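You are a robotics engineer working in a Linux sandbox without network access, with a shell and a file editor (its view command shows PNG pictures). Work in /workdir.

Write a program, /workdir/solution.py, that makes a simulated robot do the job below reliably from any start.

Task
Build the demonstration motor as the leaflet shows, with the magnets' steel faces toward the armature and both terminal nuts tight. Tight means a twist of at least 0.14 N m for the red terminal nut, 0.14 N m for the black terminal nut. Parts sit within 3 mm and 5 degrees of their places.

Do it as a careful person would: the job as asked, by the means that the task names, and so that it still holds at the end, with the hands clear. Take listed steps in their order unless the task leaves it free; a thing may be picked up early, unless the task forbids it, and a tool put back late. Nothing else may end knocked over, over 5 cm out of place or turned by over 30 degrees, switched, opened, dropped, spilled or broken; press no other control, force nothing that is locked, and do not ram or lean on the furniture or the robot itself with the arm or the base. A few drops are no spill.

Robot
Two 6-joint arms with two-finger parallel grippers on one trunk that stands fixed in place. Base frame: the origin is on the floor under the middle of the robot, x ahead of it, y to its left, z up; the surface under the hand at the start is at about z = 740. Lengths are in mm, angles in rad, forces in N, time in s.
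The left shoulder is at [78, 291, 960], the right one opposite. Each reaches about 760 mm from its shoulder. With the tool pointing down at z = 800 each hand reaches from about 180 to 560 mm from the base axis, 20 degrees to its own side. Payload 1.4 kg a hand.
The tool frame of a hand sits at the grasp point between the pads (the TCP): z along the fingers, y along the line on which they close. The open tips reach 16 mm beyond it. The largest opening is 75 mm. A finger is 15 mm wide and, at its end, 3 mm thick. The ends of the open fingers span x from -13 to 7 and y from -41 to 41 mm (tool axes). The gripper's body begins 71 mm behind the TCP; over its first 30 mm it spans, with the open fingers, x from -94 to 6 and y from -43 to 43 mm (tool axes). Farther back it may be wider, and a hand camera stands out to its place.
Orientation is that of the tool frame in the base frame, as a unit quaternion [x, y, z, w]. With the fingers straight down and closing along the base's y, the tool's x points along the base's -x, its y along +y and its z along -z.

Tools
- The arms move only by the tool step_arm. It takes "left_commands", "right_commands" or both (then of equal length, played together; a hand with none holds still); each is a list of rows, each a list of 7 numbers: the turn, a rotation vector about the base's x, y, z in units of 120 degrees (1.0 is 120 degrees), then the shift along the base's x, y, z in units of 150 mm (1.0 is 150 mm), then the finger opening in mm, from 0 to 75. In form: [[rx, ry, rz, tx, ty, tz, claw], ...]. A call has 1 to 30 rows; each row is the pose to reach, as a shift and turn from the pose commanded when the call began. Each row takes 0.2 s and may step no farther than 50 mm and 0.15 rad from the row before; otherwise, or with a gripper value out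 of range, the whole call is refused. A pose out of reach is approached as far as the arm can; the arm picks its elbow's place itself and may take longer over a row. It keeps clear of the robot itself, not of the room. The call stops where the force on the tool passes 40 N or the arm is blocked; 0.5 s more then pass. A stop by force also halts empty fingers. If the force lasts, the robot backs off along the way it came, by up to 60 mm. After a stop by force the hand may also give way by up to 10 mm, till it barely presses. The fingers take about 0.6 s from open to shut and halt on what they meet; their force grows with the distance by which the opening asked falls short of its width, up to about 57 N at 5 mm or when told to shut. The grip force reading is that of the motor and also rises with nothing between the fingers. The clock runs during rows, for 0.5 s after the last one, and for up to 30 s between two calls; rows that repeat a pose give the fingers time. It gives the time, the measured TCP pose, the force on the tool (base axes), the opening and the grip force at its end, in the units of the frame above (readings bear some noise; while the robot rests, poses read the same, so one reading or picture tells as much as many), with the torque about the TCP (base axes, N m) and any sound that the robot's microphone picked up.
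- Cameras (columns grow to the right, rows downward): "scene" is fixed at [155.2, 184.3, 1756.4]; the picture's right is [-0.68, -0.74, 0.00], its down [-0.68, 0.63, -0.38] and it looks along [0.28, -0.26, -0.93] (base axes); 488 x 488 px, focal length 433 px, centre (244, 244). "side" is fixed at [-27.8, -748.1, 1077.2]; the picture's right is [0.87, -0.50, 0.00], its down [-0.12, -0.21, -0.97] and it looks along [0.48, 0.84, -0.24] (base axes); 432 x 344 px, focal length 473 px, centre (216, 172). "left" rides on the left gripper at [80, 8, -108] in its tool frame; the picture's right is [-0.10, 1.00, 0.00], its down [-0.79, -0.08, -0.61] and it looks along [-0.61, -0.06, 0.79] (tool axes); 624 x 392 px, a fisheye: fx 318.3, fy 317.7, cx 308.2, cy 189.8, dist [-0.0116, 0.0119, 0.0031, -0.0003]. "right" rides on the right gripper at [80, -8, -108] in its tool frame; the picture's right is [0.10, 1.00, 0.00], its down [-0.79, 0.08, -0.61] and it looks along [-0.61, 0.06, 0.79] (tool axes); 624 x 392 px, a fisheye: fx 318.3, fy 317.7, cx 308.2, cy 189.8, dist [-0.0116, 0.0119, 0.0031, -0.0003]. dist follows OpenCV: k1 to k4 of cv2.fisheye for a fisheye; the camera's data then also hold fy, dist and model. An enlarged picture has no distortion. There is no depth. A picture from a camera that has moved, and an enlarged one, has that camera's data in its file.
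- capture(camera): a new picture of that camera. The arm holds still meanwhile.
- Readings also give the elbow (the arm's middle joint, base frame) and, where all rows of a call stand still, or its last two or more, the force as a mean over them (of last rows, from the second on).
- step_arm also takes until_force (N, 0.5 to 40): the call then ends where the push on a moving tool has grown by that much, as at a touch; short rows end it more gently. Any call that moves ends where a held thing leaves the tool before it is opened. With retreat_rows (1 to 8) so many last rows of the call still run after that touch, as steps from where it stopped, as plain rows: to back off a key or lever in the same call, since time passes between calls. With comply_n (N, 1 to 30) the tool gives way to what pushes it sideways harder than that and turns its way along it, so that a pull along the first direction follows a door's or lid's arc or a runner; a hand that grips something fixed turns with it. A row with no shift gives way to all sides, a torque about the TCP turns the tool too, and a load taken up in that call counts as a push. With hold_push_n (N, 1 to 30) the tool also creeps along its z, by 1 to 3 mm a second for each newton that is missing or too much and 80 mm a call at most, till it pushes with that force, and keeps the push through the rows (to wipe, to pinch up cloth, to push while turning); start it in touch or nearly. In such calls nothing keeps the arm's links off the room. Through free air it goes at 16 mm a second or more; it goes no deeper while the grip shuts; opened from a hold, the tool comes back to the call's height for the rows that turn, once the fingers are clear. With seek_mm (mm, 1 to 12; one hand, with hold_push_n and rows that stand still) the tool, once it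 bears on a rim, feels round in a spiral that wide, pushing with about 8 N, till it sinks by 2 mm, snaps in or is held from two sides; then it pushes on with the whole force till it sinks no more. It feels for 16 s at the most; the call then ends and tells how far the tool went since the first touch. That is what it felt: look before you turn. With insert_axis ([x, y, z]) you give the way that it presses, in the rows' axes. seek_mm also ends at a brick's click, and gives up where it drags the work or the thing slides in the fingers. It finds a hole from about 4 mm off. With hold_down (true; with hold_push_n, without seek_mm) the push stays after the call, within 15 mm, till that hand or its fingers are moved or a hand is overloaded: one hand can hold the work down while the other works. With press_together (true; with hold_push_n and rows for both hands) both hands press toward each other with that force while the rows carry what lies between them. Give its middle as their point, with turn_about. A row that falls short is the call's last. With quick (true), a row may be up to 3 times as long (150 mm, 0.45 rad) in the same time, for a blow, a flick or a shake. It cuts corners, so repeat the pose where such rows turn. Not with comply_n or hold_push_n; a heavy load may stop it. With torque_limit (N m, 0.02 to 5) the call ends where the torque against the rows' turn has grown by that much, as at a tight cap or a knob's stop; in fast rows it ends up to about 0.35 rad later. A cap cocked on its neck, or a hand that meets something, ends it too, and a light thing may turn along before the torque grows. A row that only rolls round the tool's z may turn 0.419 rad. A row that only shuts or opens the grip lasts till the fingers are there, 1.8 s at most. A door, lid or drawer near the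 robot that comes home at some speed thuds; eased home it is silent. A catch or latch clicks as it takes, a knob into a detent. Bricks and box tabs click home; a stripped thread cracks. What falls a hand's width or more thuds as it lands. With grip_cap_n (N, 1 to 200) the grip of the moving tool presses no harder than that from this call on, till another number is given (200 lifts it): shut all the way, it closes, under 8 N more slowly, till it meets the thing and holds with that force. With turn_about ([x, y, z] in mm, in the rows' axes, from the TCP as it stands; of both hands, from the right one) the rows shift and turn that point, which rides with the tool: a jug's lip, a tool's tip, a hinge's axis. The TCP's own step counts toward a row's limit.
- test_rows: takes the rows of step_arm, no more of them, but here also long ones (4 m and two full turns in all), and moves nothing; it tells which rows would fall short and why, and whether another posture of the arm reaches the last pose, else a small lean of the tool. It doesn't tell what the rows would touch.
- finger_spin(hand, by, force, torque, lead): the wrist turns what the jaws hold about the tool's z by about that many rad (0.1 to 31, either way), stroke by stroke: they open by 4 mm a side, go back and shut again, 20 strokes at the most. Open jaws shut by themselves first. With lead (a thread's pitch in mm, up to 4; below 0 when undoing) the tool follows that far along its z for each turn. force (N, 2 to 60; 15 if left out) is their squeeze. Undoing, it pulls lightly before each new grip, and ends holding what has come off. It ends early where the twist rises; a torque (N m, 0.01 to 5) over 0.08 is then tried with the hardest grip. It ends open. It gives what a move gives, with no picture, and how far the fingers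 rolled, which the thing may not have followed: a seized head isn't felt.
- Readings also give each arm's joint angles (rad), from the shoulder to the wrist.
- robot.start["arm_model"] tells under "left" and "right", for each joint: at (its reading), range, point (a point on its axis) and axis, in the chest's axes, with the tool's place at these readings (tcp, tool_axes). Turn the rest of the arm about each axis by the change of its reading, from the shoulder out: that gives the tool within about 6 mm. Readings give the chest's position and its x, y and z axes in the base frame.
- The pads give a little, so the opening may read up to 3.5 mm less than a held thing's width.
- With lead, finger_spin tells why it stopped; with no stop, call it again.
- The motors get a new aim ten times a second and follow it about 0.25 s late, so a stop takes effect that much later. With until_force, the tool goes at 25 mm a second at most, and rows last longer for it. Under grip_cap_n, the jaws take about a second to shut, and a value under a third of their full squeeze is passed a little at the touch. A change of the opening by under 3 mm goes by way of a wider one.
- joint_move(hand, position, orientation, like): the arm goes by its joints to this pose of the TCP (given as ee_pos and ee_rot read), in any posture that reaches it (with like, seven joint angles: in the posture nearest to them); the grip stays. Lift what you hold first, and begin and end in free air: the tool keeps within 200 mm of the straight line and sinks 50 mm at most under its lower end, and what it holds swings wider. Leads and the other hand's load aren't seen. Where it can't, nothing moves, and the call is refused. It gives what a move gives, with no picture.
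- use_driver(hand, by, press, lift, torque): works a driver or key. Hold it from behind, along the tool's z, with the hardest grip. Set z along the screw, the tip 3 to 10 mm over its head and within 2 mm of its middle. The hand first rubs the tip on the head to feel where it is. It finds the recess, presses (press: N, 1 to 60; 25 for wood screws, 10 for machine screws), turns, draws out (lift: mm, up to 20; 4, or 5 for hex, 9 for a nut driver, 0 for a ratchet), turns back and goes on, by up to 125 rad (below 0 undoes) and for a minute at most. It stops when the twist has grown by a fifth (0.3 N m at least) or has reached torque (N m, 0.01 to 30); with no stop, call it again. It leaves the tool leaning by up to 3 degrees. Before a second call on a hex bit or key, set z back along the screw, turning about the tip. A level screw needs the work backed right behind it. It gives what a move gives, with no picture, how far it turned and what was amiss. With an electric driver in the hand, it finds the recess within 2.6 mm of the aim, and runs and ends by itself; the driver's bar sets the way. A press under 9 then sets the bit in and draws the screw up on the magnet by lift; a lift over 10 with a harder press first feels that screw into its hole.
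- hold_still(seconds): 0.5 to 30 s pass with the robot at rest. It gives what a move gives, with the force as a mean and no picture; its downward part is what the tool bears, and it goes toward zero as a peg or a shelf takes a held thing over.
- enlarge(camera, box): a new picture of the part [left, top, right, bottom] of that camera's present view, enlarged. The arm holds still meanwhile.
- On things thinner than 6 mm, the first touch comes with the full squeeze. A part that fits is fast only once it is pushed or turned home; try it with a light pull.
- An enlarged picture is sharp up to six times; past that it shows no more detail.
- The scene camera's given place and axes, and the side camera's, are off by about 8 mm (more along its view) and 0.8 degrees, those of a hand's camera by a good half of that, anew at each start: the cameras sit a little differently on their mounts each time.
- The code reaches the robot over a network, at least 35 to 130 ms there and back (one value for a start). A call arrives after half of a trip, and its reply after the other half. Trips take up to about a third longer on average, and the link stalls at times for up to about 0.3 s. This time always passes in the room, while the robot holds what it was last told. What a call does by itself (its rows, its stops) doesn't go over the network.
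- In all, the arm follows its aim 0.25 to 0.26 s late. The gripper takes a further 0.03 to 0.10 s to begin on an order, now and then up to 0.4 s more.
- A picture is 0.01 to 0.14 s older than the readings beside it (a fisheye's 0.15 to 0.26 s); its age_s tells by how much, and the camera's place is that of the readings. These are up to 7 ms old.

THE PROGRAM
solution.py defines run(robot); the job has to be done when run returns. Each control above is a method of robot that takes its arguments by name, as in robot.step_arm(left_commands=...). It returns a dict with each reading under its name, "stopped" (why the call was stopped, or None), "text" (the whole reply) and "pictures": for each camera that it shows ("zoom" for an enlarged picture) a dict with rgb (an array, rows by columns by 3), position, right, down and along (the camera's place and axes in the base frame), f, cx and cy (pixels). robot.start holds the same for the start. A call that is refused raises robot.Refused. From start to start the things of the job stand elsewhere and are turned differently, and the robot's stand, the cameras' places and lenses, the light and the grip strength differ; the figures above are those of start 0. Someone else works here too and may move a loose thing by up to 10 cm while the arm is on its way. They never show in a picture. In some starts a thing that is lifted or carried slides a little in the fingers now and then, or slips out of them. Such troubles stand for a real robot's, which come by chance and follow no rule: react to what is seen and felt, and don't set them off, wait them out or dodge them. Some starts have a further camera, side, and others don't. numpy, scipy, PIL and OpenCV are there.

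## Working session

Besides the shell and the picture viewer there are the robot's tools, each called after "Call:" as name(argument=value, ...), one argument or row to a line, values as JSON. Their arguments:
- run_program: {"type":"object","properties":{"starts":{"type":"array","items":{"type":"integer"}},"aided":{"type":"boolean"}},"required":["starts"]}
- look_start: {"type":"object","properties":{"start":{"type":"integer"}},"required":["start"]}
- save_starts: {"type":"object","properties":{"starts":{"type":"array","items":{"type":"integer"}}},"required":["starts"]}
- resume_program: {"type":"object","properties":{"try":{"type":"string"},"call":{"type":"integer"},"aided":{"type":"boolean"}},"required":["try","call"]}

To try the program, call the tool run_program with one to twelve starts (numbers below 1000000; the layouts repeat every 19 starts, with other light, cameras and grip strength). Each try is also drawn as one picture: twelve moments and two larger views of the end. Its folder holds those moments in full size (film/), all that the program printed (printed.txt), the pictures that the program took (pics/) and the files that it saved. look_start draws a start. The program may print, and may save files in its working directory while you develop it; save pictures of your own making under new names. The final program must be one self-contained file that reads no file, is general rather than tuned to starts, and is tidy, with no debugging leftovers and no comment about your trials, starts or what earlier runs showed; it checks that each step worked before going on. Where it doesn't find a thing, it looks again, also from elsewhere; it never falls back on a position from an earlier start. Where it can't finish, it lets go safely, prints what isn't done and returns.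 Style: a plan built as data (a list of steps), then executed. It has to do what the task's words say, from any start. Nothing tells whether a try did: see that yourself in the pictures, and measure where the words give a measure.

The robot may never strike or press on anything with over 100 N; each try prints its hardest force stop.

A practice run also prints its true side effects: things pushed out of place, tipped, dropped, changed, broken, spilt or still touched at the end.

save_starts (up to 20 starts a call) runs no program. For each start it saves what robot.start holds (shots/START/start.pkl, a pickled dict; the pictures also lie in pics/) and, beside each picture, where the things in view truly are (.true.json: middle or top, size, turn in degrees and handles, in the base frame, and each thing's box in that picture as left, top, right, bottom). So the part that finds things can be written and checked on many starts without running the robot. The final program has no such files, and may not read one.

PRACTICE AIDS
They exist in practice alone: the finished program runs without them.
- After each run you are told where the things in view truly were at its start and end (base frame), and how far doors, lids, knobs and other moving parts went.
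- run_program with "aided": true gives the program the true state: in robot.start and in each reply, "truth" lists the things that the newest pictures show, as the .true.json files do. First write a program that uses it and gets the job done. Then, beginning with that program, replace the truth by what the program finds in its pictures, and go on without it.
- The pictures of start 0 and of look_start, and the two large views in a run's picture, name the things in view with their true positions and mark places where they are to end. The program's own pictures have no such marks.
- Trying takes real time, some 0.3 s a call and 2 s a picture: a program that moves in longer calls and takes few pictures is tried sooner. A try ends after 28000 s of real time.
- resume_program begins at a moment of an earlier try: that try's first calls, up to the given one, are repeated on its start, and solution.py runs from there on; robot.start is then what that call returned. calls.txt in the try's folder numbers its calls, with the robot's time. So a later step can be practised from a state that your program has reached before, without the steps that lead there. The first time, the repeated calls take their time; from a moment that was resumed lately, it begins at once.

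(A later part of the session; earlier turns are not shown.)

```bash
cd /workdir; cat src/a_kin.py src/d_calib.py src/d_relief.py src/d_search.py
```

```text
import numpy as np
import cv2
from scipy import ndimage
from scipy.spatial import ConvexHull
from scipy.spatial.transform import Rotation

HANDS = ('left', 'right')
TABLE = 740.0
UP = np.array([0.0, 0.0, 1.0])


# ----------------------------------------------------------------------------
# Rigid poses (4 x 4 matrices, mm)
# ----------------------------------------------------------------------------

def pose(p=(0, 0, 0), rot=None):
    T = np.eye(4)
    T[:3, 3] = p
    if rot is not None:
        T[:3, :3] = rot
    return T


def turn(v):
    return Rotation.from_rotvec(v).as_matrix()


def turn_of(rot):
    return Rotation.from_matrix(rot).as_rotvec()


def flat(x, y, yaw, z=TABLE):
    return pose((x, y, z), turn((0, 0, yaw)))


def yaw_of(T):
    return np.arctan2(T[1, 0] - T[0, 1], T[0, 0] + T[1, 1])


def inv(T):
    out = np.zeros_like(T)
    rot = np.swapaxes(T[..., :3, :3], -1, -2)
    out[..., :3, :3] = rot
    out[..., :3, 3] = -(rot @ T[..., :3, 3:])[..., 0]
    out[..., 3, 3] = 1
    return out


def apply(T, pts):
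    return np.asarray(pts, float) @ np.swapaxes(T[..., :3, :3], -1, -2) + (
        T[:3, 3] if T.ndim == 2 else T[..., None, :3, 3])


def nudge(v):
    """The pose of a shift v[:3] and a turn v[3:]."""
    return pose(v[:3], turn(v[3:]))


def gap(A, B):
    """The shift and turn, in A's own axes, that lead from A to B."""
    D = inv(A) @ B
    return np.r_[D[:3, 3], turn_of(D[:3, :3])]


def lifted(T, dz):
    out = T.copy()
    out[..., 2, 3] += dz
    return out


def wrap(a):
    return (a + np.pi) % (2 * np.pi) - np.pi


def unit(v):
    v = np.asarray(v, float)
    return v / np.maximum(np.linalg.norm(v, axis=-1, keepdims=True), 1e-12)


def tool_rot(yaw, lean=0.0, roll=0.0):
    """Fingers down, the camera behind as seen along yaw; lean tips the fingers forward."""
    return turn((0, 0, yaw)) @ turn((0, -lean, 0)) @ turn((roll, 0, 0)) @ np.diag([-1.0, 1.0, -1.0])


# ----------------------------------------------------------------------------
# Arm kinematics
# ----------------------------------------------------------------------------

class Chain:
    """The six moving joints of an arm, from the robot's own description."""

    MOVING = [0, 1, 3, 4, 5, 6]

    def __init__(self, model, chest):
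        self.axes = unit(np.array(model['axis'])[self.MOVING])
        self.points = np.array(model['point'], float)[self.MOVING] + chest
        self.range = np.array(model['range'])[self.MOVING]
        self.home = pose(np.array(model['tcp']) + chest,
                         Rotation.from_matrix(np.array(model['tool_axes']).T).as_matrix())
        for j, angle in enumerate(np.array(model['at'])[self.MOVING]):
            back = self.joint(j, -angle)
            self.axes[j + 1:] = self.axes[j + 1:] @ back[:3, :3].T
            self.points[j + 1:] = apply(back, self.points[j + 1:])
            self.home = back @ self.home
        self.axes = np.round(self.axes)
        self.home[:3, :3] = np.round(self.home[:3, :3])
        p = self.points
        self.foot = np.array([p[0, 0], p[0, 1], p[1, 2]])
        wrist = np.array([p[5, 0], p[4, 1], p[4, 2]])
        self.tool_offset = apply(inv(self.home), wrist)
        self.shoulder_out = p[1, 0] - p[0, 0]
        self.links = [np.linalg.norm(v) for v in (p[2] - p[1], p[3] - p[2], wrist - p[3])]
        self.crook = np.arctan2(p[2, 0] - p[3, 0], p[3, 2] - p[2, 2])

    def joint(self, j, angle):
        rot = turn(self.axes[j] * angle)
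        return pose(self.points[j] - rot @ self.points[j], rot)

    def frames(self, q):
        out = [np.eye(4)]
        for j in range(6):
            out.append(out[-1] @ self.joint(j, q[j]))
        return out

    def forward(self, q):
        return self.frames(q)[-1] @ self.home

    def jacobian(self, q):
        """Shift of the TCP and turn of the tool, in base axes, for each joint."""
        frames = self.frames(q)
        tcp = (frames[-1] @ self.home)[:3, 3]
        axes = np.array([frames[j][:3, :3] @ self.axes[j] for j in range(6)])
        points = np.array([apply(frames[j], self.points[j]) for j in range(6)])
        return np.c_[np.cross(axes, tcp - points), axes].T

    def inverse(self, T):
        """Elbow-up joint angles for poses T, and how far (rad) they keep from the nearest limit."""
        x, z = T[..., :3, 0], T[..., :3, 2]
        w = T[..., :3, 3] + T[..., :3, :3] @ self.tool_offset - self.foot
        heading = np.arctan2(w[..., 1], w[..., 0])
        c, s = np.cos(heading), np.sin(heading)
        side = self.axes[0, 2]
        z_out, z_across = c * z[..., 0] + s * z[..., 1], c * z[..., 1] - s * z[..., 0]
        pitch = np.arctan2(z_out, z[..., 2]) % (2 * np.pi)
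        q5 = np.arccos(np.clip(side * z_across, -1, 1))
        hinge = np.stack([np.cos(pitch) * c, np.cos(pitch) * s, -np.sin(pitch)], -1)
        q6 = side * np.arctan2((np.cross(hinge, x) * z).sum(-1), (hinge * x).sum(-1))
        a, b, d = self.links
        out = np.hypot(w[..., 0], w[..., 1]) - self.shoulder_out - d * np.sin(pitch)
        up = w[..., 2] - d * np.cos(pitch)
        cos_bend = (out ** 2 + up ** 2 - a * a - b * b) / (2 * a * b)
        bend = np.arccos(np.clip(cos_bend, -1, 1))
        q2 = np.arctan2(out, up) - np.arctan2(b * np.sin(bend), a + b * np.cos(bend))
        q3 = bend + self.crook
        q = np.stack([side * heading, q2, q3, pitch - q2 - q3, q5, q6], -1)
        room = np.minimum(q - self.range[:, 0], self.range[:, 1] - q).min(-1)
        return q, np.minimum(room, 0.5 * (bend - 0.25) + np.minimum(1 - cos_bend, 0))


# ----------------------------------------------------------------------------
# Calibration: one least-squares estimate of both arms, the cameras and the things on the table
# ----------------------------------------------------------------------------

LINK_MASSES = (1.24, 0.85, 0.46, 0.35, 0.75)
FLEX = np.radians([0.0, 0.04, 0.02, 0.45, 0.7, 0.0])
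PLAY = np.radians(0.13)


class Estimate:
    """Unknown poses and joint offsets with their priors, and the sightings that tie them together."""

    def __init__(self):
        self.value, self.prior, self.weight, self.sightings = [], [], [], []
        self.cov = np.zeros((0, 0))

    def add(self, value, cov):
        self.value.append(value)
        self.prior.append(value)
        self.weight.append(np.linalg.inv(cov))
        self.cov = np.pad(self.cov, (0, 6))
        self.cov[-6:, -6:] = cov
        return len(self.value) - 1

    def relate(self, eye, thing):
        """The thing's pose as the eye should see it, and how that moves with the unknowns."""
        C, slopes, noise = eye(self)
        T, own = thing(self)
        back = adjoint(inv(T))
        J = np.zeros((6, len(self.cov)))
        for sign, parts in ((-1, slopes), (1, own)):
            for k, M in parts.items():
                J[:, 6 * k:6 * k + 6] += sign * back @ M
        return inv(C) @ T, J, back @ noise @ back.T

    def expect(self, eye, thing):
        Z, J, noise = self.relate(eye, thing)
        return Z, J @ self.cov @ J.T + noise

    def learn(self, eye, thing, Z, info):
        self.sightings.append((eye, thing, Z, info))
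        for _ in range(5):
            A, b = np.zeros_like(self.cov), np.zeros(len(self.cov))
            for k, (value, prior, weight) in enumerate(zip(self.value, self.prior, self.weight)):
                A[6 * k:6 * k + 6, 6 * k:6 * k + 6] = weight
                b[6 * k:6 * k + 6] = weight @ (prior - value if value.ndim == 1 else gap(value, prior))
            for eye, thing, Z, info in self.sightings:
                expected, J, noise = self.relate(eye, thing)
                W = np.linalg.solve(np.eye(6) + info @ noise, info)
                miss = gap(expected, Z)
                if Z is not self.sightings[-1][2]:
                    W = W / (1 + miss @ W @ miss / 40)
                A += J.T @ W @ J
                b += J.T @ W @ miss
            self.cov = np.linalg.inv(A)
            step = (self.cov @ b).reshape(-1, 6)
            self.value = [v + s if v.ndim == 1 else v @ nudge(s) for v, s in zip(self.value, step)]
            if np.abs(step[:, 3:]).max() < 0.004:
                break

    def standing(self, T, cov):
        """A new unknown: the pose of a thing that stands still."""
        k = self.add(T, cov)
        return lambda est: (est.value[k], {k: adjoint(est.value[k])})

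    def fixed_camera(self, told):
        k = self.add(told, spread((8, 8, 12), 0.9))
        return lambda est: (est.value[k], {k: adjoint(est.value[k])}, np.zeros((6, 6)))


class TrueArm:
    """Where an arm truly is for given motor angles."""

    def __init__(self, estimate, chain, mount):
        self.est, self.chain = estimate, chain
        self.root = estimate.add(pose(chain.foot), spread((4, 4, 2), (0.4, 0.5, 0.05)))
        self.offset = estimate.add(np.zeros(6), np.diag(np.radians([2.5, 1, 1, 2.5, 2, 2.5]) ** 2))
        self.mount = estimate.add(mount, spread((4.5, 4.5, 6), 0.45))

    def flex(self, q):
        """How far the joints give under the weight of the links."""
        chain, frames = self.chain, self.chain.frames(q)
        p = chain.points
        centres = ((p[1] + p[2]) / 2, (p[2] + p[3]) / 2, p[4], p[5], p[5] + 50 * chain.home[:3, 2])
        weights = [(apply(frames[k + 2], c), 9.81e-3 * m) for k, (c, m) in enumerate(zip(centres, LINK_MASSES))]
        torque = np.zeros(6)
        for j in range(1, 5):
            axis, point = frames[j][:3, :3] @ chain.axes[j], apply(frames[j], p[j])
            torque[j] = -sum(w * np.cross(axis, c - point)[2] for c, w in weights[j - 1:])
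        return FLEX * torque

    def stand(self):
        return self.est.value[self.root] @ pose(-self.chain.foot)

    def tool(self, q):
        return self.stand() @ self.chain.forward(q + self.flex(q) + self.est.value[self.offset])

    def angles(self, T):
        """The motor angles that bring the tool truly to T."""
        q = self.chain.inverse(inv(self.stand()) @ T)[0] - self.est.value[self.offset]
        return q - self.flex(q)

    def room(self, T):
        """For many true poses: rough motor angles, and their distance from the joints' limits."""
        q, room = self.chain.inverse(inv(self.stand()) @ T)
        q = q - self.est.value[self.offset]
        limits = self.chain.range
        return q, np.minimum(room, np.minimum(q - limits[:, 0], limits[:, 1] - q).min(-1))

    def eye(self, q):
        """The hand's camera at these motor angles, for the estimate."""
        bent = q + self.flex(q)

        def camera(est):
            stand, frames = self.stand(), self.chain.frames(bent + est.value[self.offset])
            C = stand @ frames[-1] @ self.chain.home @ est.value[self.mount]
            joints = np.zeros((6, 6))
            for j in range(6):
                link = stand @ frames[j]
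                axis = link[:3, :3] @ self.chain.axes[j]
                joints[:, j] = np.r_[np.cross(apply(link, self.chain.points[j]), axis), axis]
            own = adjoint(C)
            noise = own @ spread(0.4, 0.08) @ own.T + PLAY ** 2 * np.outer(joints[:, 0], joints[:, 0])
            return C, {self.root: adjoint(est.value[self.root]), self.offset: joints, self.mount: own}, noise
        return camera

    def own_eye(self, est):
        """The hand's camera in the tool's own frame."""
        C = est.value[self.mount]
        own = adjoint(C)
        return C, {self.mount: own}, own @ spread(0.1, 0.05) @ own.T


# ----------------------------------------------------------------------------
# A height map of the table, for keeping the gripper clear of things
# ----------------------------------------------------------------------------

MAP_CORNER, MAP_SIZE = np.array([60, -760]), np.array([860, 1420])
STAND_FRONT, STAND_HEIGHT = 140, 150


class Relief:
    def __init__(self, items, ground=None):
        self.height = np.zeros(MAP_SIZE, np.uint8) if ground is None else ground.copy()
        self.widened = {}
        for shape, T in items:
            for normals, offsets, corners, _ in shape.solids:
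                self.stamp(normals @ T[:3, :3].T, offsets + normals @ T[:3, :3].T @ T[:3, 3] + 0.4, apply(T, corners))

    def stamp(self, normals, offsets, corners):
        low = np.clip(corners[:, :2].min(0) - MAP_CORNER - 1, 0, MAP_SIZE).astype(int)
        high = np.clip(corners[:, :2].max(0) - MAP_CORNER + 2, 0, MAP_SIZE).astype(int)
        cells = np.moveaxis(np.mgrid[low[0]:high[0], low[1]:high[1]], 0, -1) + MAP_CORNER
        rise = np.where(np.abs(normals[:, 2]) < 1e-4, 1e-4, normals[:, 2])
        z = (offsets - cells @ normals[:, :2].T) / rise
        top, bottom = z[..., rise > 0].min(-1), z[..., rise < 0].max(-1)
        patch = self.height[low[0]:high[0], low[1]:high[1]]
        np.maximum(patch, np.where(top > bottom, np.clip(top - TABLE, 0, 255), 0).astype(np.uint8), out=patch)

    def under(self, points, margin):
        """The highest thing within the margin round each point, as a height in the base frame."""
        if margin not in self.widened:
            disc = cv2.getStructuringElement(cv2.MORPH_ELLIPSE, (2 * margin + 1, 2 * margin + 1))
            self.widened[margin] = cv2.dilate(self.height, disc)
        i, j = (np.clip(points[..., k] - MAP_CORNER[k] + 0.5, 0, MAP_SIZE[k] - 1).astype(int) for k in (0, 1))
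        return TABLE + self.widened[margin][i, j]

    def clearance(self, points, margin):
        return (points[..., 2] - self.under(points, margin)).min(-1)


# ----------------------------------------------------------------------------
# Finding things in a picture
# ----------------------------------------------------------------------------

def level_spread(T, across, height, tip_deg, yaw_deg):
    """A covariance for a thing at T that is given along the level and the vertical."""
    return carried(spread((across, across, height), (tip_deg, tip_deg, yaw_deg)), pose(rot=T[:3, :3]))


def judged(picture, shape, fit, others):
    """The fit, with its worth: how well edges and colours agree with it."""
    fit.worth = fit.share * paint_match(picture, shape, fit.T, others) * min(1.0, fit.count / 25)
    return fit


def cover(picture, allowed, shape, poses):
    """For many poses: the area that the shape's paints account for in the picture, less the area they don't."""
    C, total = inv(picture.T) @ poses, 0.0
    eye = inv(C)[:, None, :3, 3]
    for paint, (points, normals, area) in shape.skin.items():
        step = 2 if paint == shape.faces[0][2] else 4
        points, normals = points[::step], normals[::step]
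        facing = np.maximum((unit(eye - points) * normals).sum(-1), 0)
        uv = picture.project(apply(C, points))
        telling = picture.at(picture.like(paint), uv) * (1 - 0.65 * picture.at(picture.like('table'), uv))
        gain = np.where(picture.at(allowed, uv), telling - 0.4, -0.15)
        total = total + step * area * (facing * picture.shows(uv) * gain).sum(1)
    return total


def spots_of(picture, kind, allowed, count):
    """The pixels at the middle of patches of the kind's telling paint, about as large as it."""
    scale = picture.f / (picture.T[2, 3] - TABLE) * kind.shape.radius
    shrink = max(1, int(scale / 12))
    small = cv2.resize(picture.like(kind.paint) * (1 - picture.like('table')) * allowed, None,
                       fx=1 / shrink, fy=1 / shrink, interpolation=cv2.INTER_AREA)
    near, far = (cv2.GaussianBlur(small, (0, 0), width * scale / shrink) for width in (0.3, 1.5))
    mass, spots = near - 1.5 * far, []
    while len(spots) < count and mass.max() > 0.025:
        j, i = np.unravel_index(mass.argmax(), mass.shape)
        spots.append((np.array([i, j]) + 0.5) * shrink - 0.5)
        cv2.circle(mass, (int(i), int(j)), int(0.9 * scale / shrink) + 1, 0, -1)
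    return spots


def rough_poses(picture, allowed, kind, spot, floor):
    """Poses of a kind near a pixel that fit its colours: one for each way to lie and each half turn."""
    rng, found = np.random.default_rng(0), []
    radius = kind.shape.radius
    for rest in kind.rests + kind.perch:
        middle = apply(rest, kind.shape.skin[kind.paint][0].mean(0))
        centre = picture.on_level(spot, floor + middle[2] + rng.uniform(-0.3, 0.8, 500) * min(middle[2], 30))[:, :2]

        def poses(v):
            T = np.tile(np.eye(4), (len(v), 1, 1))
            T[:, :3, :3] = turn(np.outer(v[:, 2], UP))
            T[:, :3, 3] = np.c_[v[:, :2], np.full(len(v), floor)]
            return T @ pose((-middle[0], -middle[1], 0)) @ rest

        def climb(v):
            for width in (0.2, 0.12, 0.07, 0.035):
                tries = np.vstack([v, v + rng.normal(size=(50, 3)) * width * [radius, radius, 1.3]])
                score = cover(picture, allowed, kind.shape, poses(tries))
                v = tries[score.argmax()]
            found.append((score.max(), poses(v[None])[0]))
            return v

        tries = np.c_[centre + rng.normal(size=(500, 2)) * 0.14 * radius, np.linspace(0, 2 * np.pi, 500)]
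        best = climb(tries[cover(picture, allowed, kind.shape, poses(tries)).argmax()])
        if not any(np.allclose((rest @ twin @ inv(rest))[:2, :2], -np.eye(2)) for twin in kind.twins):
            climb(best + [0, 0, np.pi])
    return found


def overlap(shape, T, other, place):
    """The share of a shape that lies inside another shape."""
    points, normals, _ = max(shape.skin.values(), key=lambda skin: skin[2] * len(skin[0]))
    return (other.distance(apply(inv(place) @ T, points - 2 * normals)) < 0).mean()


def fixture_under(kind, T):
    return kind.fixture, flat(T[0, 3], T[1, 3], yaw_of(T))


def is_perched(kind, T):
    return any(T[2, 2] > 0.98 and abs(T[2, 3] - TABLE - P[2, 3]) < 1.9 for P in kind.perch)


def search(picture, allowed, kind, others, floor, count=4):
    """Fits of a kind to the allowed parts of a picture, the best first; floor(point) is what it may lie on."""
    fits = []
    for spot in spots_of(picture, kind, allowed, count):
        rough = rough_poses(picture, allowed, kind, spot, floor(picture.on_level(spot, TABLE + DECK)[0]))
        if kind.fixture:
            rough = [(score, T) for score, T in rough if T[2, 2] < 0.98 or is_perched(kind, T) == (
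                paint_match(picture, *fixture_under(kind, T), [(kind.shape, T, 1.0)]) > 0.35)]
        top = max((score for score, _ in rough), default=0.0)
        for rank, (score, T) in enumerate(sorted(rough, key=lambda item: -item[0])):
            if top > 0 and (T[2, 2] > 0.98 or (rank < 4 and score > 0.45 * top)):
                hiding = others + ([(*fixture_under(kind, T), 0.0)] if is_perched(kind, T) else [])
                cov = level_spread(T, 1.2 + 0.025 * kind.shape.radius, 0.4, 0.3, 4.0)
                fits.append(judged(picture, kind.shape, fit_edges(picture, kind.shape, T, cov, hiding), hiding))
    return sorted(fits, key=lambda fit: -fit.worth)


def filled(picture, outlines, grow=0):
    """A mask of the picture that holds the convex hull of each set of points."""
    mask = np.zeros(picture.rgb.shape[:2], np.uint8)
    for points in outlines:
        ahead = apply(inv(picture.T), points)
        if (ahead[:, 2] > 5).any():
            uv = np.clip(picture.project(ahead[ahead[:, 2] > 5]), -9000, 9000)
            cv2.fillConvexPoly(mask, cv2.convexHull(np.rint(uv).astype(np.int32)), 1)
    return cv2.dilate(mask, np.ones((2 * grow + 1, 2 * grow + 1), np.uint8)) > 0


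def explained(picture, shape, T):
    """The pixels that a shape at T accounts for by their place and colour."""
    grow = int(2.5 * picture.f / np.linalg.norm(picture.T[:3, 3] - T[:3, 3])) + 1
    mask = False
    for paint in shape.skin:
        outlines = [solid[2] for solid in shape.solids if solid[3] == paint]
        outlines += [points for points, _, own in shape.marks if own == paint]
        mask = mask | (filled(picture, [apply(T, P) for P in outlines], grow) & (picture.like(paint) > 0.1))
    return mask


def hull_of(mask, speck):
    """The convex hull of a mask, without its specks."""
    solid = cv2.morphologyEx(mask.astype(np.uint8), cv2.MORPH_OPEN, np.ones((speck, speck), np.uint8))
    hull = np.zeros_like(solid)
    if solid.any():
        cv2.fillConvexPoly(hull, cv2.convexHull(cv2.findNonZero(solid)), 1)
    return hull > 0


def table_map(picture, hidden):
    """From a picture of the whole table: the pixels where parts may be, and the heights of what bounds it."""
    speck = max(3, int(10 * picture.f / (picture.T[2, 3] - TABLE)))
    top = hull_of(picture.like('table') > 0.6, speck)
    paper = (picture.like('paper') > 0.5) & ~hidden
    leaflet = hull_of(paper & ndimage.minimum_filter(top, 2 * speck + 1), 2 * speck)
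    leaflet = hull_of(paper & ndimage.maximum_filter(leaflet, 8 * speck + 1), speck)
    cells = np.moveaxis(np.mgrid[:MAP_SIZE[0], :MAP_SIZE[1]], 0, -1) + MAP_CORNER
    x, y = cells[..., 0], cells[..., 1]
    uv = picture.pixel(np.dstack([x, y, np.full(x.shape, TABLE)]))
    on_top, on_leaflet = (picture.at(mask, uv) & picture.shows(uv) for mask in (top, leaflet))
    foot = np.where(on_leaflet, x, 9999).min(0)
    foot = np.where(foot < foot.min() + 42, ndimage.minimum_filter1d(foot, 41), 9999)
    ground = np.clip(1.75 * (x - foot + 3), 0, 255)
    ground[x < STAND_FRONT] = STAND_HEIGHT
    ground[(y < y[on_top].min(initial=-500)) | (y > y[on_top].max(initial=500))] = 255
    return top & ~leaflet & ~hidden, ground.astype(np.uint8)
```

```bash
cd /workdir; cat src/b_shape.py
```

```text
# ----------------------------------------------------------------------------
# Shapes: unions of convex solids, with the edges that a camera can see on them
# ----------------------------------------------------------------------------

CREASE, CONTOUR, DRAWN = range(3)
ALONG_X = np.array([[0.0, 0, 1], [1, 0, 0], [0, 1, 0]])
ALONG_Y = np.array([[0.0, 1, 0], [0, 0, 1], [1, 0, 0]])


def ring(radius, count=32, x=0.0, y=0.0):
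    a = np.arange(count) * 2 * np.pi / count
    return np.c_[x + radius * np.cos(a), y + radius * np.sin(a)]


def oblong(x0, x1, y0, y1):
    return np.array([[x0, y0], [x1, y0], [x1, y1], [x0, y1]], float)


def rounded(half_x, half_y, radius):
    a = np.linspace(0, np.pi / 2, 5)
    return np.vstack([np.c_[sx * (half_x - radius) + radius * np.cos(a + k * np.pi / 2),
                            sy * (half_y - radius) + radius * np.sin(a + k * np.pi / 2)]
                      for k, (sx, sy) in enumerate(((1, 1), (-1, 1), (-1, -1), (1, -1)))])


class Shape:
    def __init__(self):
        self.solids, self.faces, self.lines, self.marks = [], [], [], []

    def solid(self, low, high, paint, edges='all'):
        """A convex solid between two outlines with matching corners; edges: 'all', 'contour' or 'none'."""
        n = len(low)
        middle = (low.mean(0) + high.mean(0)) / 2
        polygons = [np.array([low[i], low[(i + 1) % n], high[(i + 1) % n], high[i]]) for i in range(n)]
        polygons += [low, high]
        normals = []
        for polygon in polygons:
            normal = unit(np.cross(polygon, np.roll(polygon, -1, 0)).sum(0))
            normals.append(normal * np.sign(normal @ (polygon.mean(0) - middle)))
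            self.faces.append((polygon, normals[-1], paint))
        corners = np.vstack([low, high])
        normals = np.array(normals)
        self.solids.append((normals, (corners @ normals.T).max(0), corners, paint))
        for i in range(n if edges != 'none' else 0):
            j = (i + 1) % n
            smooth = edges == 'contour' or normals[i] @ normals[j] > 0.88
            self.lines.append((low[j], high[j], normals[i], normals[j], CONTOUR if smooth else CREASE))
            if edges == 'all':
                self.lines += [(low[i], low[j], normals[i], normals[n], CREASE),
                               (high[i], high[j], normals[i], normals[n + 1], CREASE)]
        return self

    def prism(self, outline, z0, z1, paint, axes=np.eye(3), top=None, edges='all'):
        top = outline if top is None else top
        return self.solid(np.c_[outline, np.full(len(outline), z0)] @ axes.T,
                          np.c_[top, np.full(len(top), z1)] @ axes.T, paint, edges)

    def box(self, x0, x1, y0, y1, z0, z1, paint, edges='all'):
        return self.prism(oblong(x0, x1, y0, y1), z0, z1, paint, edges=edges)

    def mark(self, outline, z, paint=None, facing=1.0):
        """An outline drawn on a level face: a label, or the rim of a hole."""
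        points = np.c_[outline, np.full(len(outline), z)]
        self.lines += [(a, b, UP * facing, UP * facing, DRAWN) for a, b in zip(points, np.roll(points, -1, 0))]
        if paint:
            self.marks.append((points, UP * facing, paint))
        return self

    def paint_at(self, points):
        """For each point the index of the paint of the solid it lies in, or -1."""
        found = np.full(points.shape[:-1], -1)
        paints = [solid[3] for solid in self.solids]
        for normals, offsets, _, paint in self.solids:
            found[(points @ normals.T < offsets).all(-1)] = paints.index(paint)
        return found

    def finish(self):
        """Strews points along the edges, leaving out those hidden in or flush with a neighbour."""
        rows = []
        for a, b, n1, n2, kind in self.lines:
            length = np.linalg.norm(b - a)
            count = max(1, int(length / 1.2))
            for s in (np.arange(count) + 0.5) / count:
                if count < 4 or 0.9 < s * length < length - 0.9:
                    rows.append(np.r_[a + s * (b - a), (b - a) / length, n1, n2, kind])
        rows = np.array(rows).reshape(-1, 13)
        p, t, n1, n2, kind = rows[:, :3], rows[:, 3:6], rows[:, 6:9], rows[:, 9:12], rows[:, 12]
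        angles = (np.arange(8) + 0.5) * np.pi / 4
        around = n1[:, None] * np.cos(angles)[:, None] + np.cross(t, n1)[:, None] * np.sin(angles)[:, None]
        paints = self.paint_at(p[:, None] + 0.1 * around)
        filled = (paints >= 0).sum(1)
        one_paint = ((paints < 0) | (paints == paints.max(1, keepdims=True))).all(1)
        flush = (filled == 4) & one_paint & ((n1 * n2).sum(1) < 0.3)
        keep = (kind == DRAWN) | ((filled < 7) & ~flush)
        self.p, self.t, self.n1, self.n2, self.smooth = (v[keep] for v in (p, t, n1, n2, kind == CONTOUR))
        self.corners = np.vstack([solid[2] for solid in self.solids])
        self.middle = (self.corners.min(0) + self.corners.max(0)) / 2
        self.radius = np.linalg.norm(self.corners - self.middle, axis=1).max()
        self.skin = self.strew_skin()
        return self

    def strew_skin(self, count=260):
        """For each paint: points on the open surface, their normals, and the area that each stands for."""
        rng, skin = np.random.default_rng(0), {}
        faces = self.faces + self.marks
        for paint in sorted({face[2] for face in faces}):
            pieces = [(P[0], P[i], P[i + 1], n) for P, n, own in faces if own == paint for i in range(1, len(P) - 1)]
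            a, b, c, n = (np.array(v) for v in zip(*pieces))
            area = np.cumsum(np.linalg.norm(np.cross(b - a, c - a), axis=1) / 2)
            k = np.searchsorted(area, (np.arange(count) + 0.5) / count * area[-1])
            s, t = np.sort(rng.random((count, 2)), axis=1).T[..., None]
            points = s * a[k] + (t - s) * b[k] + (1 - t) * c[k]
            bare = self.paint_at(points + 0.1 * n[k]) < 0
            for P, _, own in self.marks:
                if own != paint:
                    bare &= ((points < P.min(0) - 0.01) | (points > P.max(0) + 0.01)).any(1)
            skin[paint] = points[bare], n[k][bare], area[-1] / count
        return skin

    def hides(self, eye, points, grow=0.0):
        """Which of the points this shape hides from the eye (both in the shape's own axes)."""
        hidden = np.zeros(len(points), bool)
        rays = points - eye
        for normals, offsets, _, _ in self.solids:
            room = offsets + grow - normals @ eye
            rate = rays @ normals.T
            reach = room / np.where(np.abs(rate) < 1e-9, 1e-9, rate)
            enter = np.where(rate <= -1e-9, reach, 0).max(1)
            leave = np.where(rate > -1e-9, reach, 1).min(1)
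            hidden |= enter < np.minimum(leave, 1)
        return hidden

    def distance(self, points):
        """A lower bound of the distance from the points to the shape."""
        return np.min([(points @ normals.T - offsets).max(-1) for normals, offsets, _, _ in self.solids], 0)


# ----------------------------------------------------------------------------
# Pictures, and fitting a shape's edges to them
# ----------------------------------------------------------------------------

# How each paint can look: middles and widths in log red / green, log blue / green and log brightness,
# all counted from the table's green. Tops, sides and glare differ, and bare metal mirrors its surroundings.
GREEN = np.array([-0.18, -0.29, 0.0])
PAINTS = {
    'table': [(0, 0, -0.1, .035, .035, .35)],
    'paper': [(.27, .1, .35, .08, .1, .3)],
    'wood': [(.52, -.16, 0, .06, .06, .3), (.44, -.22, -.55, .08, .08, .3)],
    'hole': [(.52, -.15, -.7, .12, .18, .35), (.6, .05, -1.8, .6, .15, .5)],
    'red': [(1.1, .05, -.7, .22, .09, .4), (.65, .12, .15, .2, .06, .3), (.8, -.05, -.9, .2, .05, .35)],
    'blue': [(-.1, .65, -.6, .15, .2, .4), (.15, .45, .2, .08, .12, .35)],
    'black': [(.25, .15, -.7, .05, .05, .3), (.03, -.02, -1.25, .08, .08, .3), (.3, 0, -1.3, .12, .12, .4)],
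    'dark': [(.24, .17, -.55, .06, .06, .35), (.05, 0, -1.1, .08, .08, .3)],
    'brown': [(.64, .03, -.7, .09, .05, .3), (.52, -.08, -1.25, .16, .07, .3), (.85, 0, -.9, .1, .1, .3)],
    'copper': [(.61, -.45, 0, .08, .12, .35), (.82, -.5, -.8, .15, .25, .4), (.3, -.4, -.65, .1, .18, .25)],
    'brass': [(.43, -.5, .3, .06, .15, .35), (.4, -.55, -.65, .13, .25, .35), (.3, -.15, -.9, .06, .12, .25)],
    'steel': [(.03, 0, -.4, .06, .05, .17), (.24, .17, .1, .06, .06, .5), (.48, -.15, -.45, .1, .1, .3)],
    'iron': [(.21, .17, -.35, .06, .05, .35)],
}


class Picture:
    """An enlarged (undistorted) picture; self.T is where its camera is thought to be."""

    def __init__(self, data):
        self.rgb = np.asarray(data['rgb'])
        self.f, self.centre = data['f'], np.array([data['cx'], data['cy']]) - 0.5
        axes = np.array([data['right'], data['down'], data['along']], float).T
        self.told = pose(data['position'], Rotation.from_matrix(axes).as_matrix())
        self.T = self.told
        self.size = np.array(self.rgb.shape[1::-1])
        self.soft = cv2.GaussianBlur(self.rgb.astype(np.float32), (0, 0), 0.7)
        self.tints, self.likeness = None, {}

    def balanced(self):
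        """The picture's tints, with the camera's cast and exposure taken out by the table and the wood."""
        r, g, b = np.moveaxis(np.log(self.soft + 8), -1, 0)
        tints = np.stack([r - g, b - g, g], -1) - GREEN.astype(np.float32)
        some = tints[::4, ::4].reshape(-1, 3)
        misses = np.vstack([some - PAINTS[paint][0][:3] for paint in ('table', 'wood')])
        misses = misses[np.abs(misses[:, :2]).max(1) < 0.11]
        cast = np.percentile(misses, (50, 50, 60), axis=0).diagonal() if len(misses) > 50 else (0, 0, g.mean())
        return tints - np.float32(cast)

    def like(self, paint):
        """For each pixel, from 0 to 1, how much it looks like this paint."""
        if self.tints is None:
            self.tints = self.balanced()
        if paint not in self.likeness:
            far = np.min([cv2.transform(((self.tints - look[:3]) / look[3:]) ** 2, np.ones((1, 3)))
                          for look in np.float32(PAINTS[paint])], 0)
            self.likeness[paint] = 1 / (1 + (far / 7) ** 3)
        return self.likeness[paint]

    def at(self, image, uv):
        i, j = (np.clip(uv[..., k] + 0.5, 0, self.size[k] - 1).astype(int) for k in (0, 1))
        return image[j, i]

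    def project(self, points):
        return points[..., :2] / np.maximum(points[..., 2:], 1.0) * self.f + self.centre

    def pixel(self, points):
        return self.project(apply(inv(self.T), points))

    def shows(self, uv, margin=0):
        return ((uv >= margin) & (uv <= self.size - 1 - margin)).all(-1)

    def on_level(self, uv, z):
        rays = np.c_[(np.atleast_2d(uv) - self.centre) / self.f, np.ones(len(np.atleast_2d(uv)))] @ self.T[:3, :3].T
        return self.T[:3, 3] + rays * ((z - self.T[2, 3]) / np.minimum(rays[:, 2], -1e-3))[:, None]


def seen_edges(picture, shape, T, others=(), most=260):
    """The shape's edge points in view at pose T: indices, pixels, normals, and how a nudge moves them."""
    C = inv(picture.T) @ T
    eye = inv(C)[:3, 3]
    sight = unit(eye - shape.p)
    f1, f2 = (sight * shape.n1).sum(1), (sight * shape.n2).sum(1)
    keep = np.where(shape.smooth, f1 * f2 <= 0, np.maximum(f1, f2) > 0.03)
    ahead = apply(C, shape.p)
    keep &= (ahead[:, 2] > 20) & picture.shows(picture.project(ahead), 4)
    keep &= np.abs((sight * shape.t).sum(1)) < 0.97
    index = np.flatnonzero(keep)
    index = index[~shape.hides(eye, shape.p[index] + 0.05 * sight[index], -0.04)]
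    for other, place, grow in others:
        relative = inv(place) @ T
        index = index[~other.hides(apply(relative, eye), apply(relative, shape.p[index] + 0.3 * sight[index]), grow)]
    if len(index) > most:
        index = index[np.linspace(0, len(index) - 1, most).astype(int)]
    P = ahead[index]
    uv = picture.project(P)
    along = unit(picture.project(apply(C, shape.p[index] + 0.1 * shape.t[index])) - uv)
    normal = np.c_[-along[:, 1], along[:, 0]]
    slope = np.c_[normal, -(normal * P[:, :2]).sum(1) / P[:, 2]] * (picture.f / P[:, 2:]) @ C[:3, :3]
    return index, uv, normal, np.c_[slope, np.cross(shape.p[index], slope)]


def edge_strength(picture, uv, normal, reach, blur):
    """How strong an edge is met along each normal, at whole pixels from -reach to reach."""
    steps = np.arange(-reach - 1, reach + 2)
    along = np.c_[normal[:, 1], -normal[:, 0]]
    profile = 0
    for side in (-2.0, -1.0, 0.0, 1.0, 2.0):
        at = (uv + side * along)[:, None] + steps[:, None] * normal[:, None]
        profile = profile + cv2.remap(picture.soft, at.astype(np.float32), None, cv2.INTER_LINEAR,
                                      borderMode=cv2.BORDER_REPLICATE) / 5
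    if blur:
        profile = ndimage.gaussian_filter1d(profile, blur, axis=1, mode='nearest')
    change = np.linalg.norm(profile[:, 2:] - profile[:, :-2], axis=2) * (1 + blur / 2)
    level = ndimage.uniform_filter1d(np.linalg.norm(profile, axis=2), 9, axis=1)[:, 1:-1]
    return change, change / (level + 45)


def edge_peaks(picture, uv, normal, reach, blur):
    """The three best edges along each normal: their offsets in pixels, and their worth from 0 to 1."""
    change, strength = edge_strength(picture, uv, normal, reach, blur)
    left, mid, right = change[:, :-2], change[:, 1:-1], change[:, 2:]
    worth = strength[:, 1:-1] ** 2 / (strength[:, 1:-1] ** 2 + 0.07 ** 2)
    worth = np.where((mid >= left) & (mid > right), worth, 0)
    offset = np.arange(1 - reach, reach) + 0.5 * (left - right) / np.minimum(left - 2 * mid + right, -1e-6)
    best = np.argsort(-np.where(worth > 0, strength[:, 1:-1], 0), axis=1)[:, :3 if reach < 9 else 6]
    return np.take_along_axis(offset, best, 1), np.take_along_axis(worth, best, 1)


class Fit:
    """A fitted pose T, its covariance, what the pictures alone tell, and the share of edges met."""

    def __init__(self, T, cov, info=None, share=0.0, count=0):
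        self.T, self.cov, self.share, self.count, self.worth = T, cov, share, count, 0.0
        self.info = np.zeros((6, 6)) if info is None else info


def spread(shift, twist_deg):
    """A covariance from standard deviations (one or three each) in mm and degrees."""
    return np.diag(np.r_[np.broadcast_to(shift, 3), np.radians(np.broadcast_to(twist_deg, 3))] ** 2)


def carried(cov, T):
    """A covariance of nudges in one frame, as nudges in the frame that has pose T in it."""
    M = adjoint(inv(T))
    return M @ cov @ M.T


def adjoint(T):
    rot = T[:3, :3]
    return np.block([[rot, np.cross(T[:3, 3], rot.T).T], [np.zeros((3, 3)), rot]])


def search_edges(picture, shape, T, cov, others, rng):
    """The nudge, of those that the covariance allows, which lays most edges on edges in the picture."""
    _, uv, normal, slope = seen_edges(picture, shape, T, others, 170)
    if len(uv) < 12:
        return np.zeros(6)
    root = np.linalg.cholesky(cov + 1e-12 * np.eye(6))
    gain = slope @ root
    width = np.sqrt((gain ** 2).sum(1).mean())
    reach = int(np.clip(3.5 * width, 5, 70))
    offset, worth = edge_peaks(picture, uv, normal, reach, 0.8)
    cells = np.arange(-reach, reach + 1)
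    rows = np.arange(len(uv))

    def score(z, sigma):
        table = (worth[:, :, None] * np.exp(-0.5 * ((cells - offset[:, :, None]) / sigma) ** 2)).max(1)
        moved = np.clip(np.rint(z @ gain.T), -reach, reach).astype(int) + reach
        return table[rows, moved].mean(1) - 0.004 * (z ** 2).sum(1)

    def pull(z, sigma):
        miss = offset - (z @ gain.T)[:, :, None]
        weight = worth * np.exp(-0.5 * (miss / sigma) ** 2)
        best = weight.argmax(2)[..., None]
        miss, weight = np.take_along_axis(miss, best, 2)[..., 0], np.take_along_axis(weight, best, 2)[..., 0]
        weight = weight / (sigma ** 2 * 0.008 * len(uv))
        stiff = (gain.T * weight[:, None, :]) @ gain + np.eye(6)
        return z + np.linalg.solve(stiff, ((weight * miss) @ gain - z)[..., None])[..., 0]

    z = np.vstack([np.zeros(6), rng.normal(size=(2500, 6)) * 1.25])
    sigma = max(1.5, 0.25 * width)
    z = z[np.argsort(-score(z, sigma))[:60]]
    while True:
        for _ in range(4):
            z = pull(z, sigma)
        if sigma <= 1.0:
            return root @ z[np.argmax(score(z, 1.0))]
        sigma = max(1.0, sigma * 0.6)


def fit_edges(picture, shape, start, cov, others=(), centre=None):
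    """Fits the pose of a shape that is expected at centre with that covariance, beginning at start."""
    centre = start if centre is None else centre
    rng = np.random.default_rng(0)
    T = start @ nudge(search_edges(picture, shape, start, cov, others, rng))
    T = T @ nudge(search_edges(picture, shape, T, cov * 0.15, others, rng))
    prior = np.linalg.inv(cov + 1e-12 * np.eye(6))
    for sigma in (1.6, 1.0, 0.7):
        _, uv, normal, slope = seen_edges(picture, shape, T, others, 420)
        if len(uv) < 12:
            return Fit(centre, cov)
        offset, worth = edge_peaks(picture, uv, normal, 5, 0)
        step, off_centre = np.zeros(6), gap(centre, T)
        for _ in range(4):
            miss = offset - (slope @ step)[:, None]
            weight = worth / (1 + (miss / sigma) ** 2) ** 2
            best = weight.argmax(1)[:, None]
            miss, weight = np.take_along_axis(miss, best, 1)[:, 0], np.take_along_axis(weight, best, 1)[:, 0]
            scale = min(1.0, 60 / len(uv)) / 0.5 ** 2
            info = scale * (slope.T * weight) @ slope
            step = step + np.linalg.solve(info + prior, scale * (weight * miss) @ slope - prior @ (off_centre + step))
        T = T @ nudge(step)
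    met = (worth * (np.abs(offset - (slope @ step)[:, None]) < 1.3)).max(1)
    return Fit(T, np.linalg.inv(info + prior), info, float(met.mean()), len(uv))


def paint_match(picture, shape, T, others=()):
    """From 0 to 1, how well the picture's colours are those of the shape at T; small patches count for more."""
    eye, total, weight = apply(inv(T), picture.T[:3, 3]), 0.0, 1e-9
    for paint, (points, normals, area) in shape.skin.items():
        sight = unit(eye - points)
        facing, uv = (sight * normals).sum(1), picture.pixel(apply(T, points))
        index = np.flatnonzero((facing > 0) & picture.shows(uv))
        for other, place, grow in [(shape, T, -0.04), *others]:
            relative = inv(place) @ T
            index = index[~other.hides(apply(relative, eye), apply(relative, (points + 0.3 * sight)[index]), grow)]
        if len(index):
            share = (area * facing[index].sum()) ** 0.4
            total += share * np.average(picture.at(picture.like(paint), uv[index]), weights=facing[index])
            weight += share
    return total / weight
```

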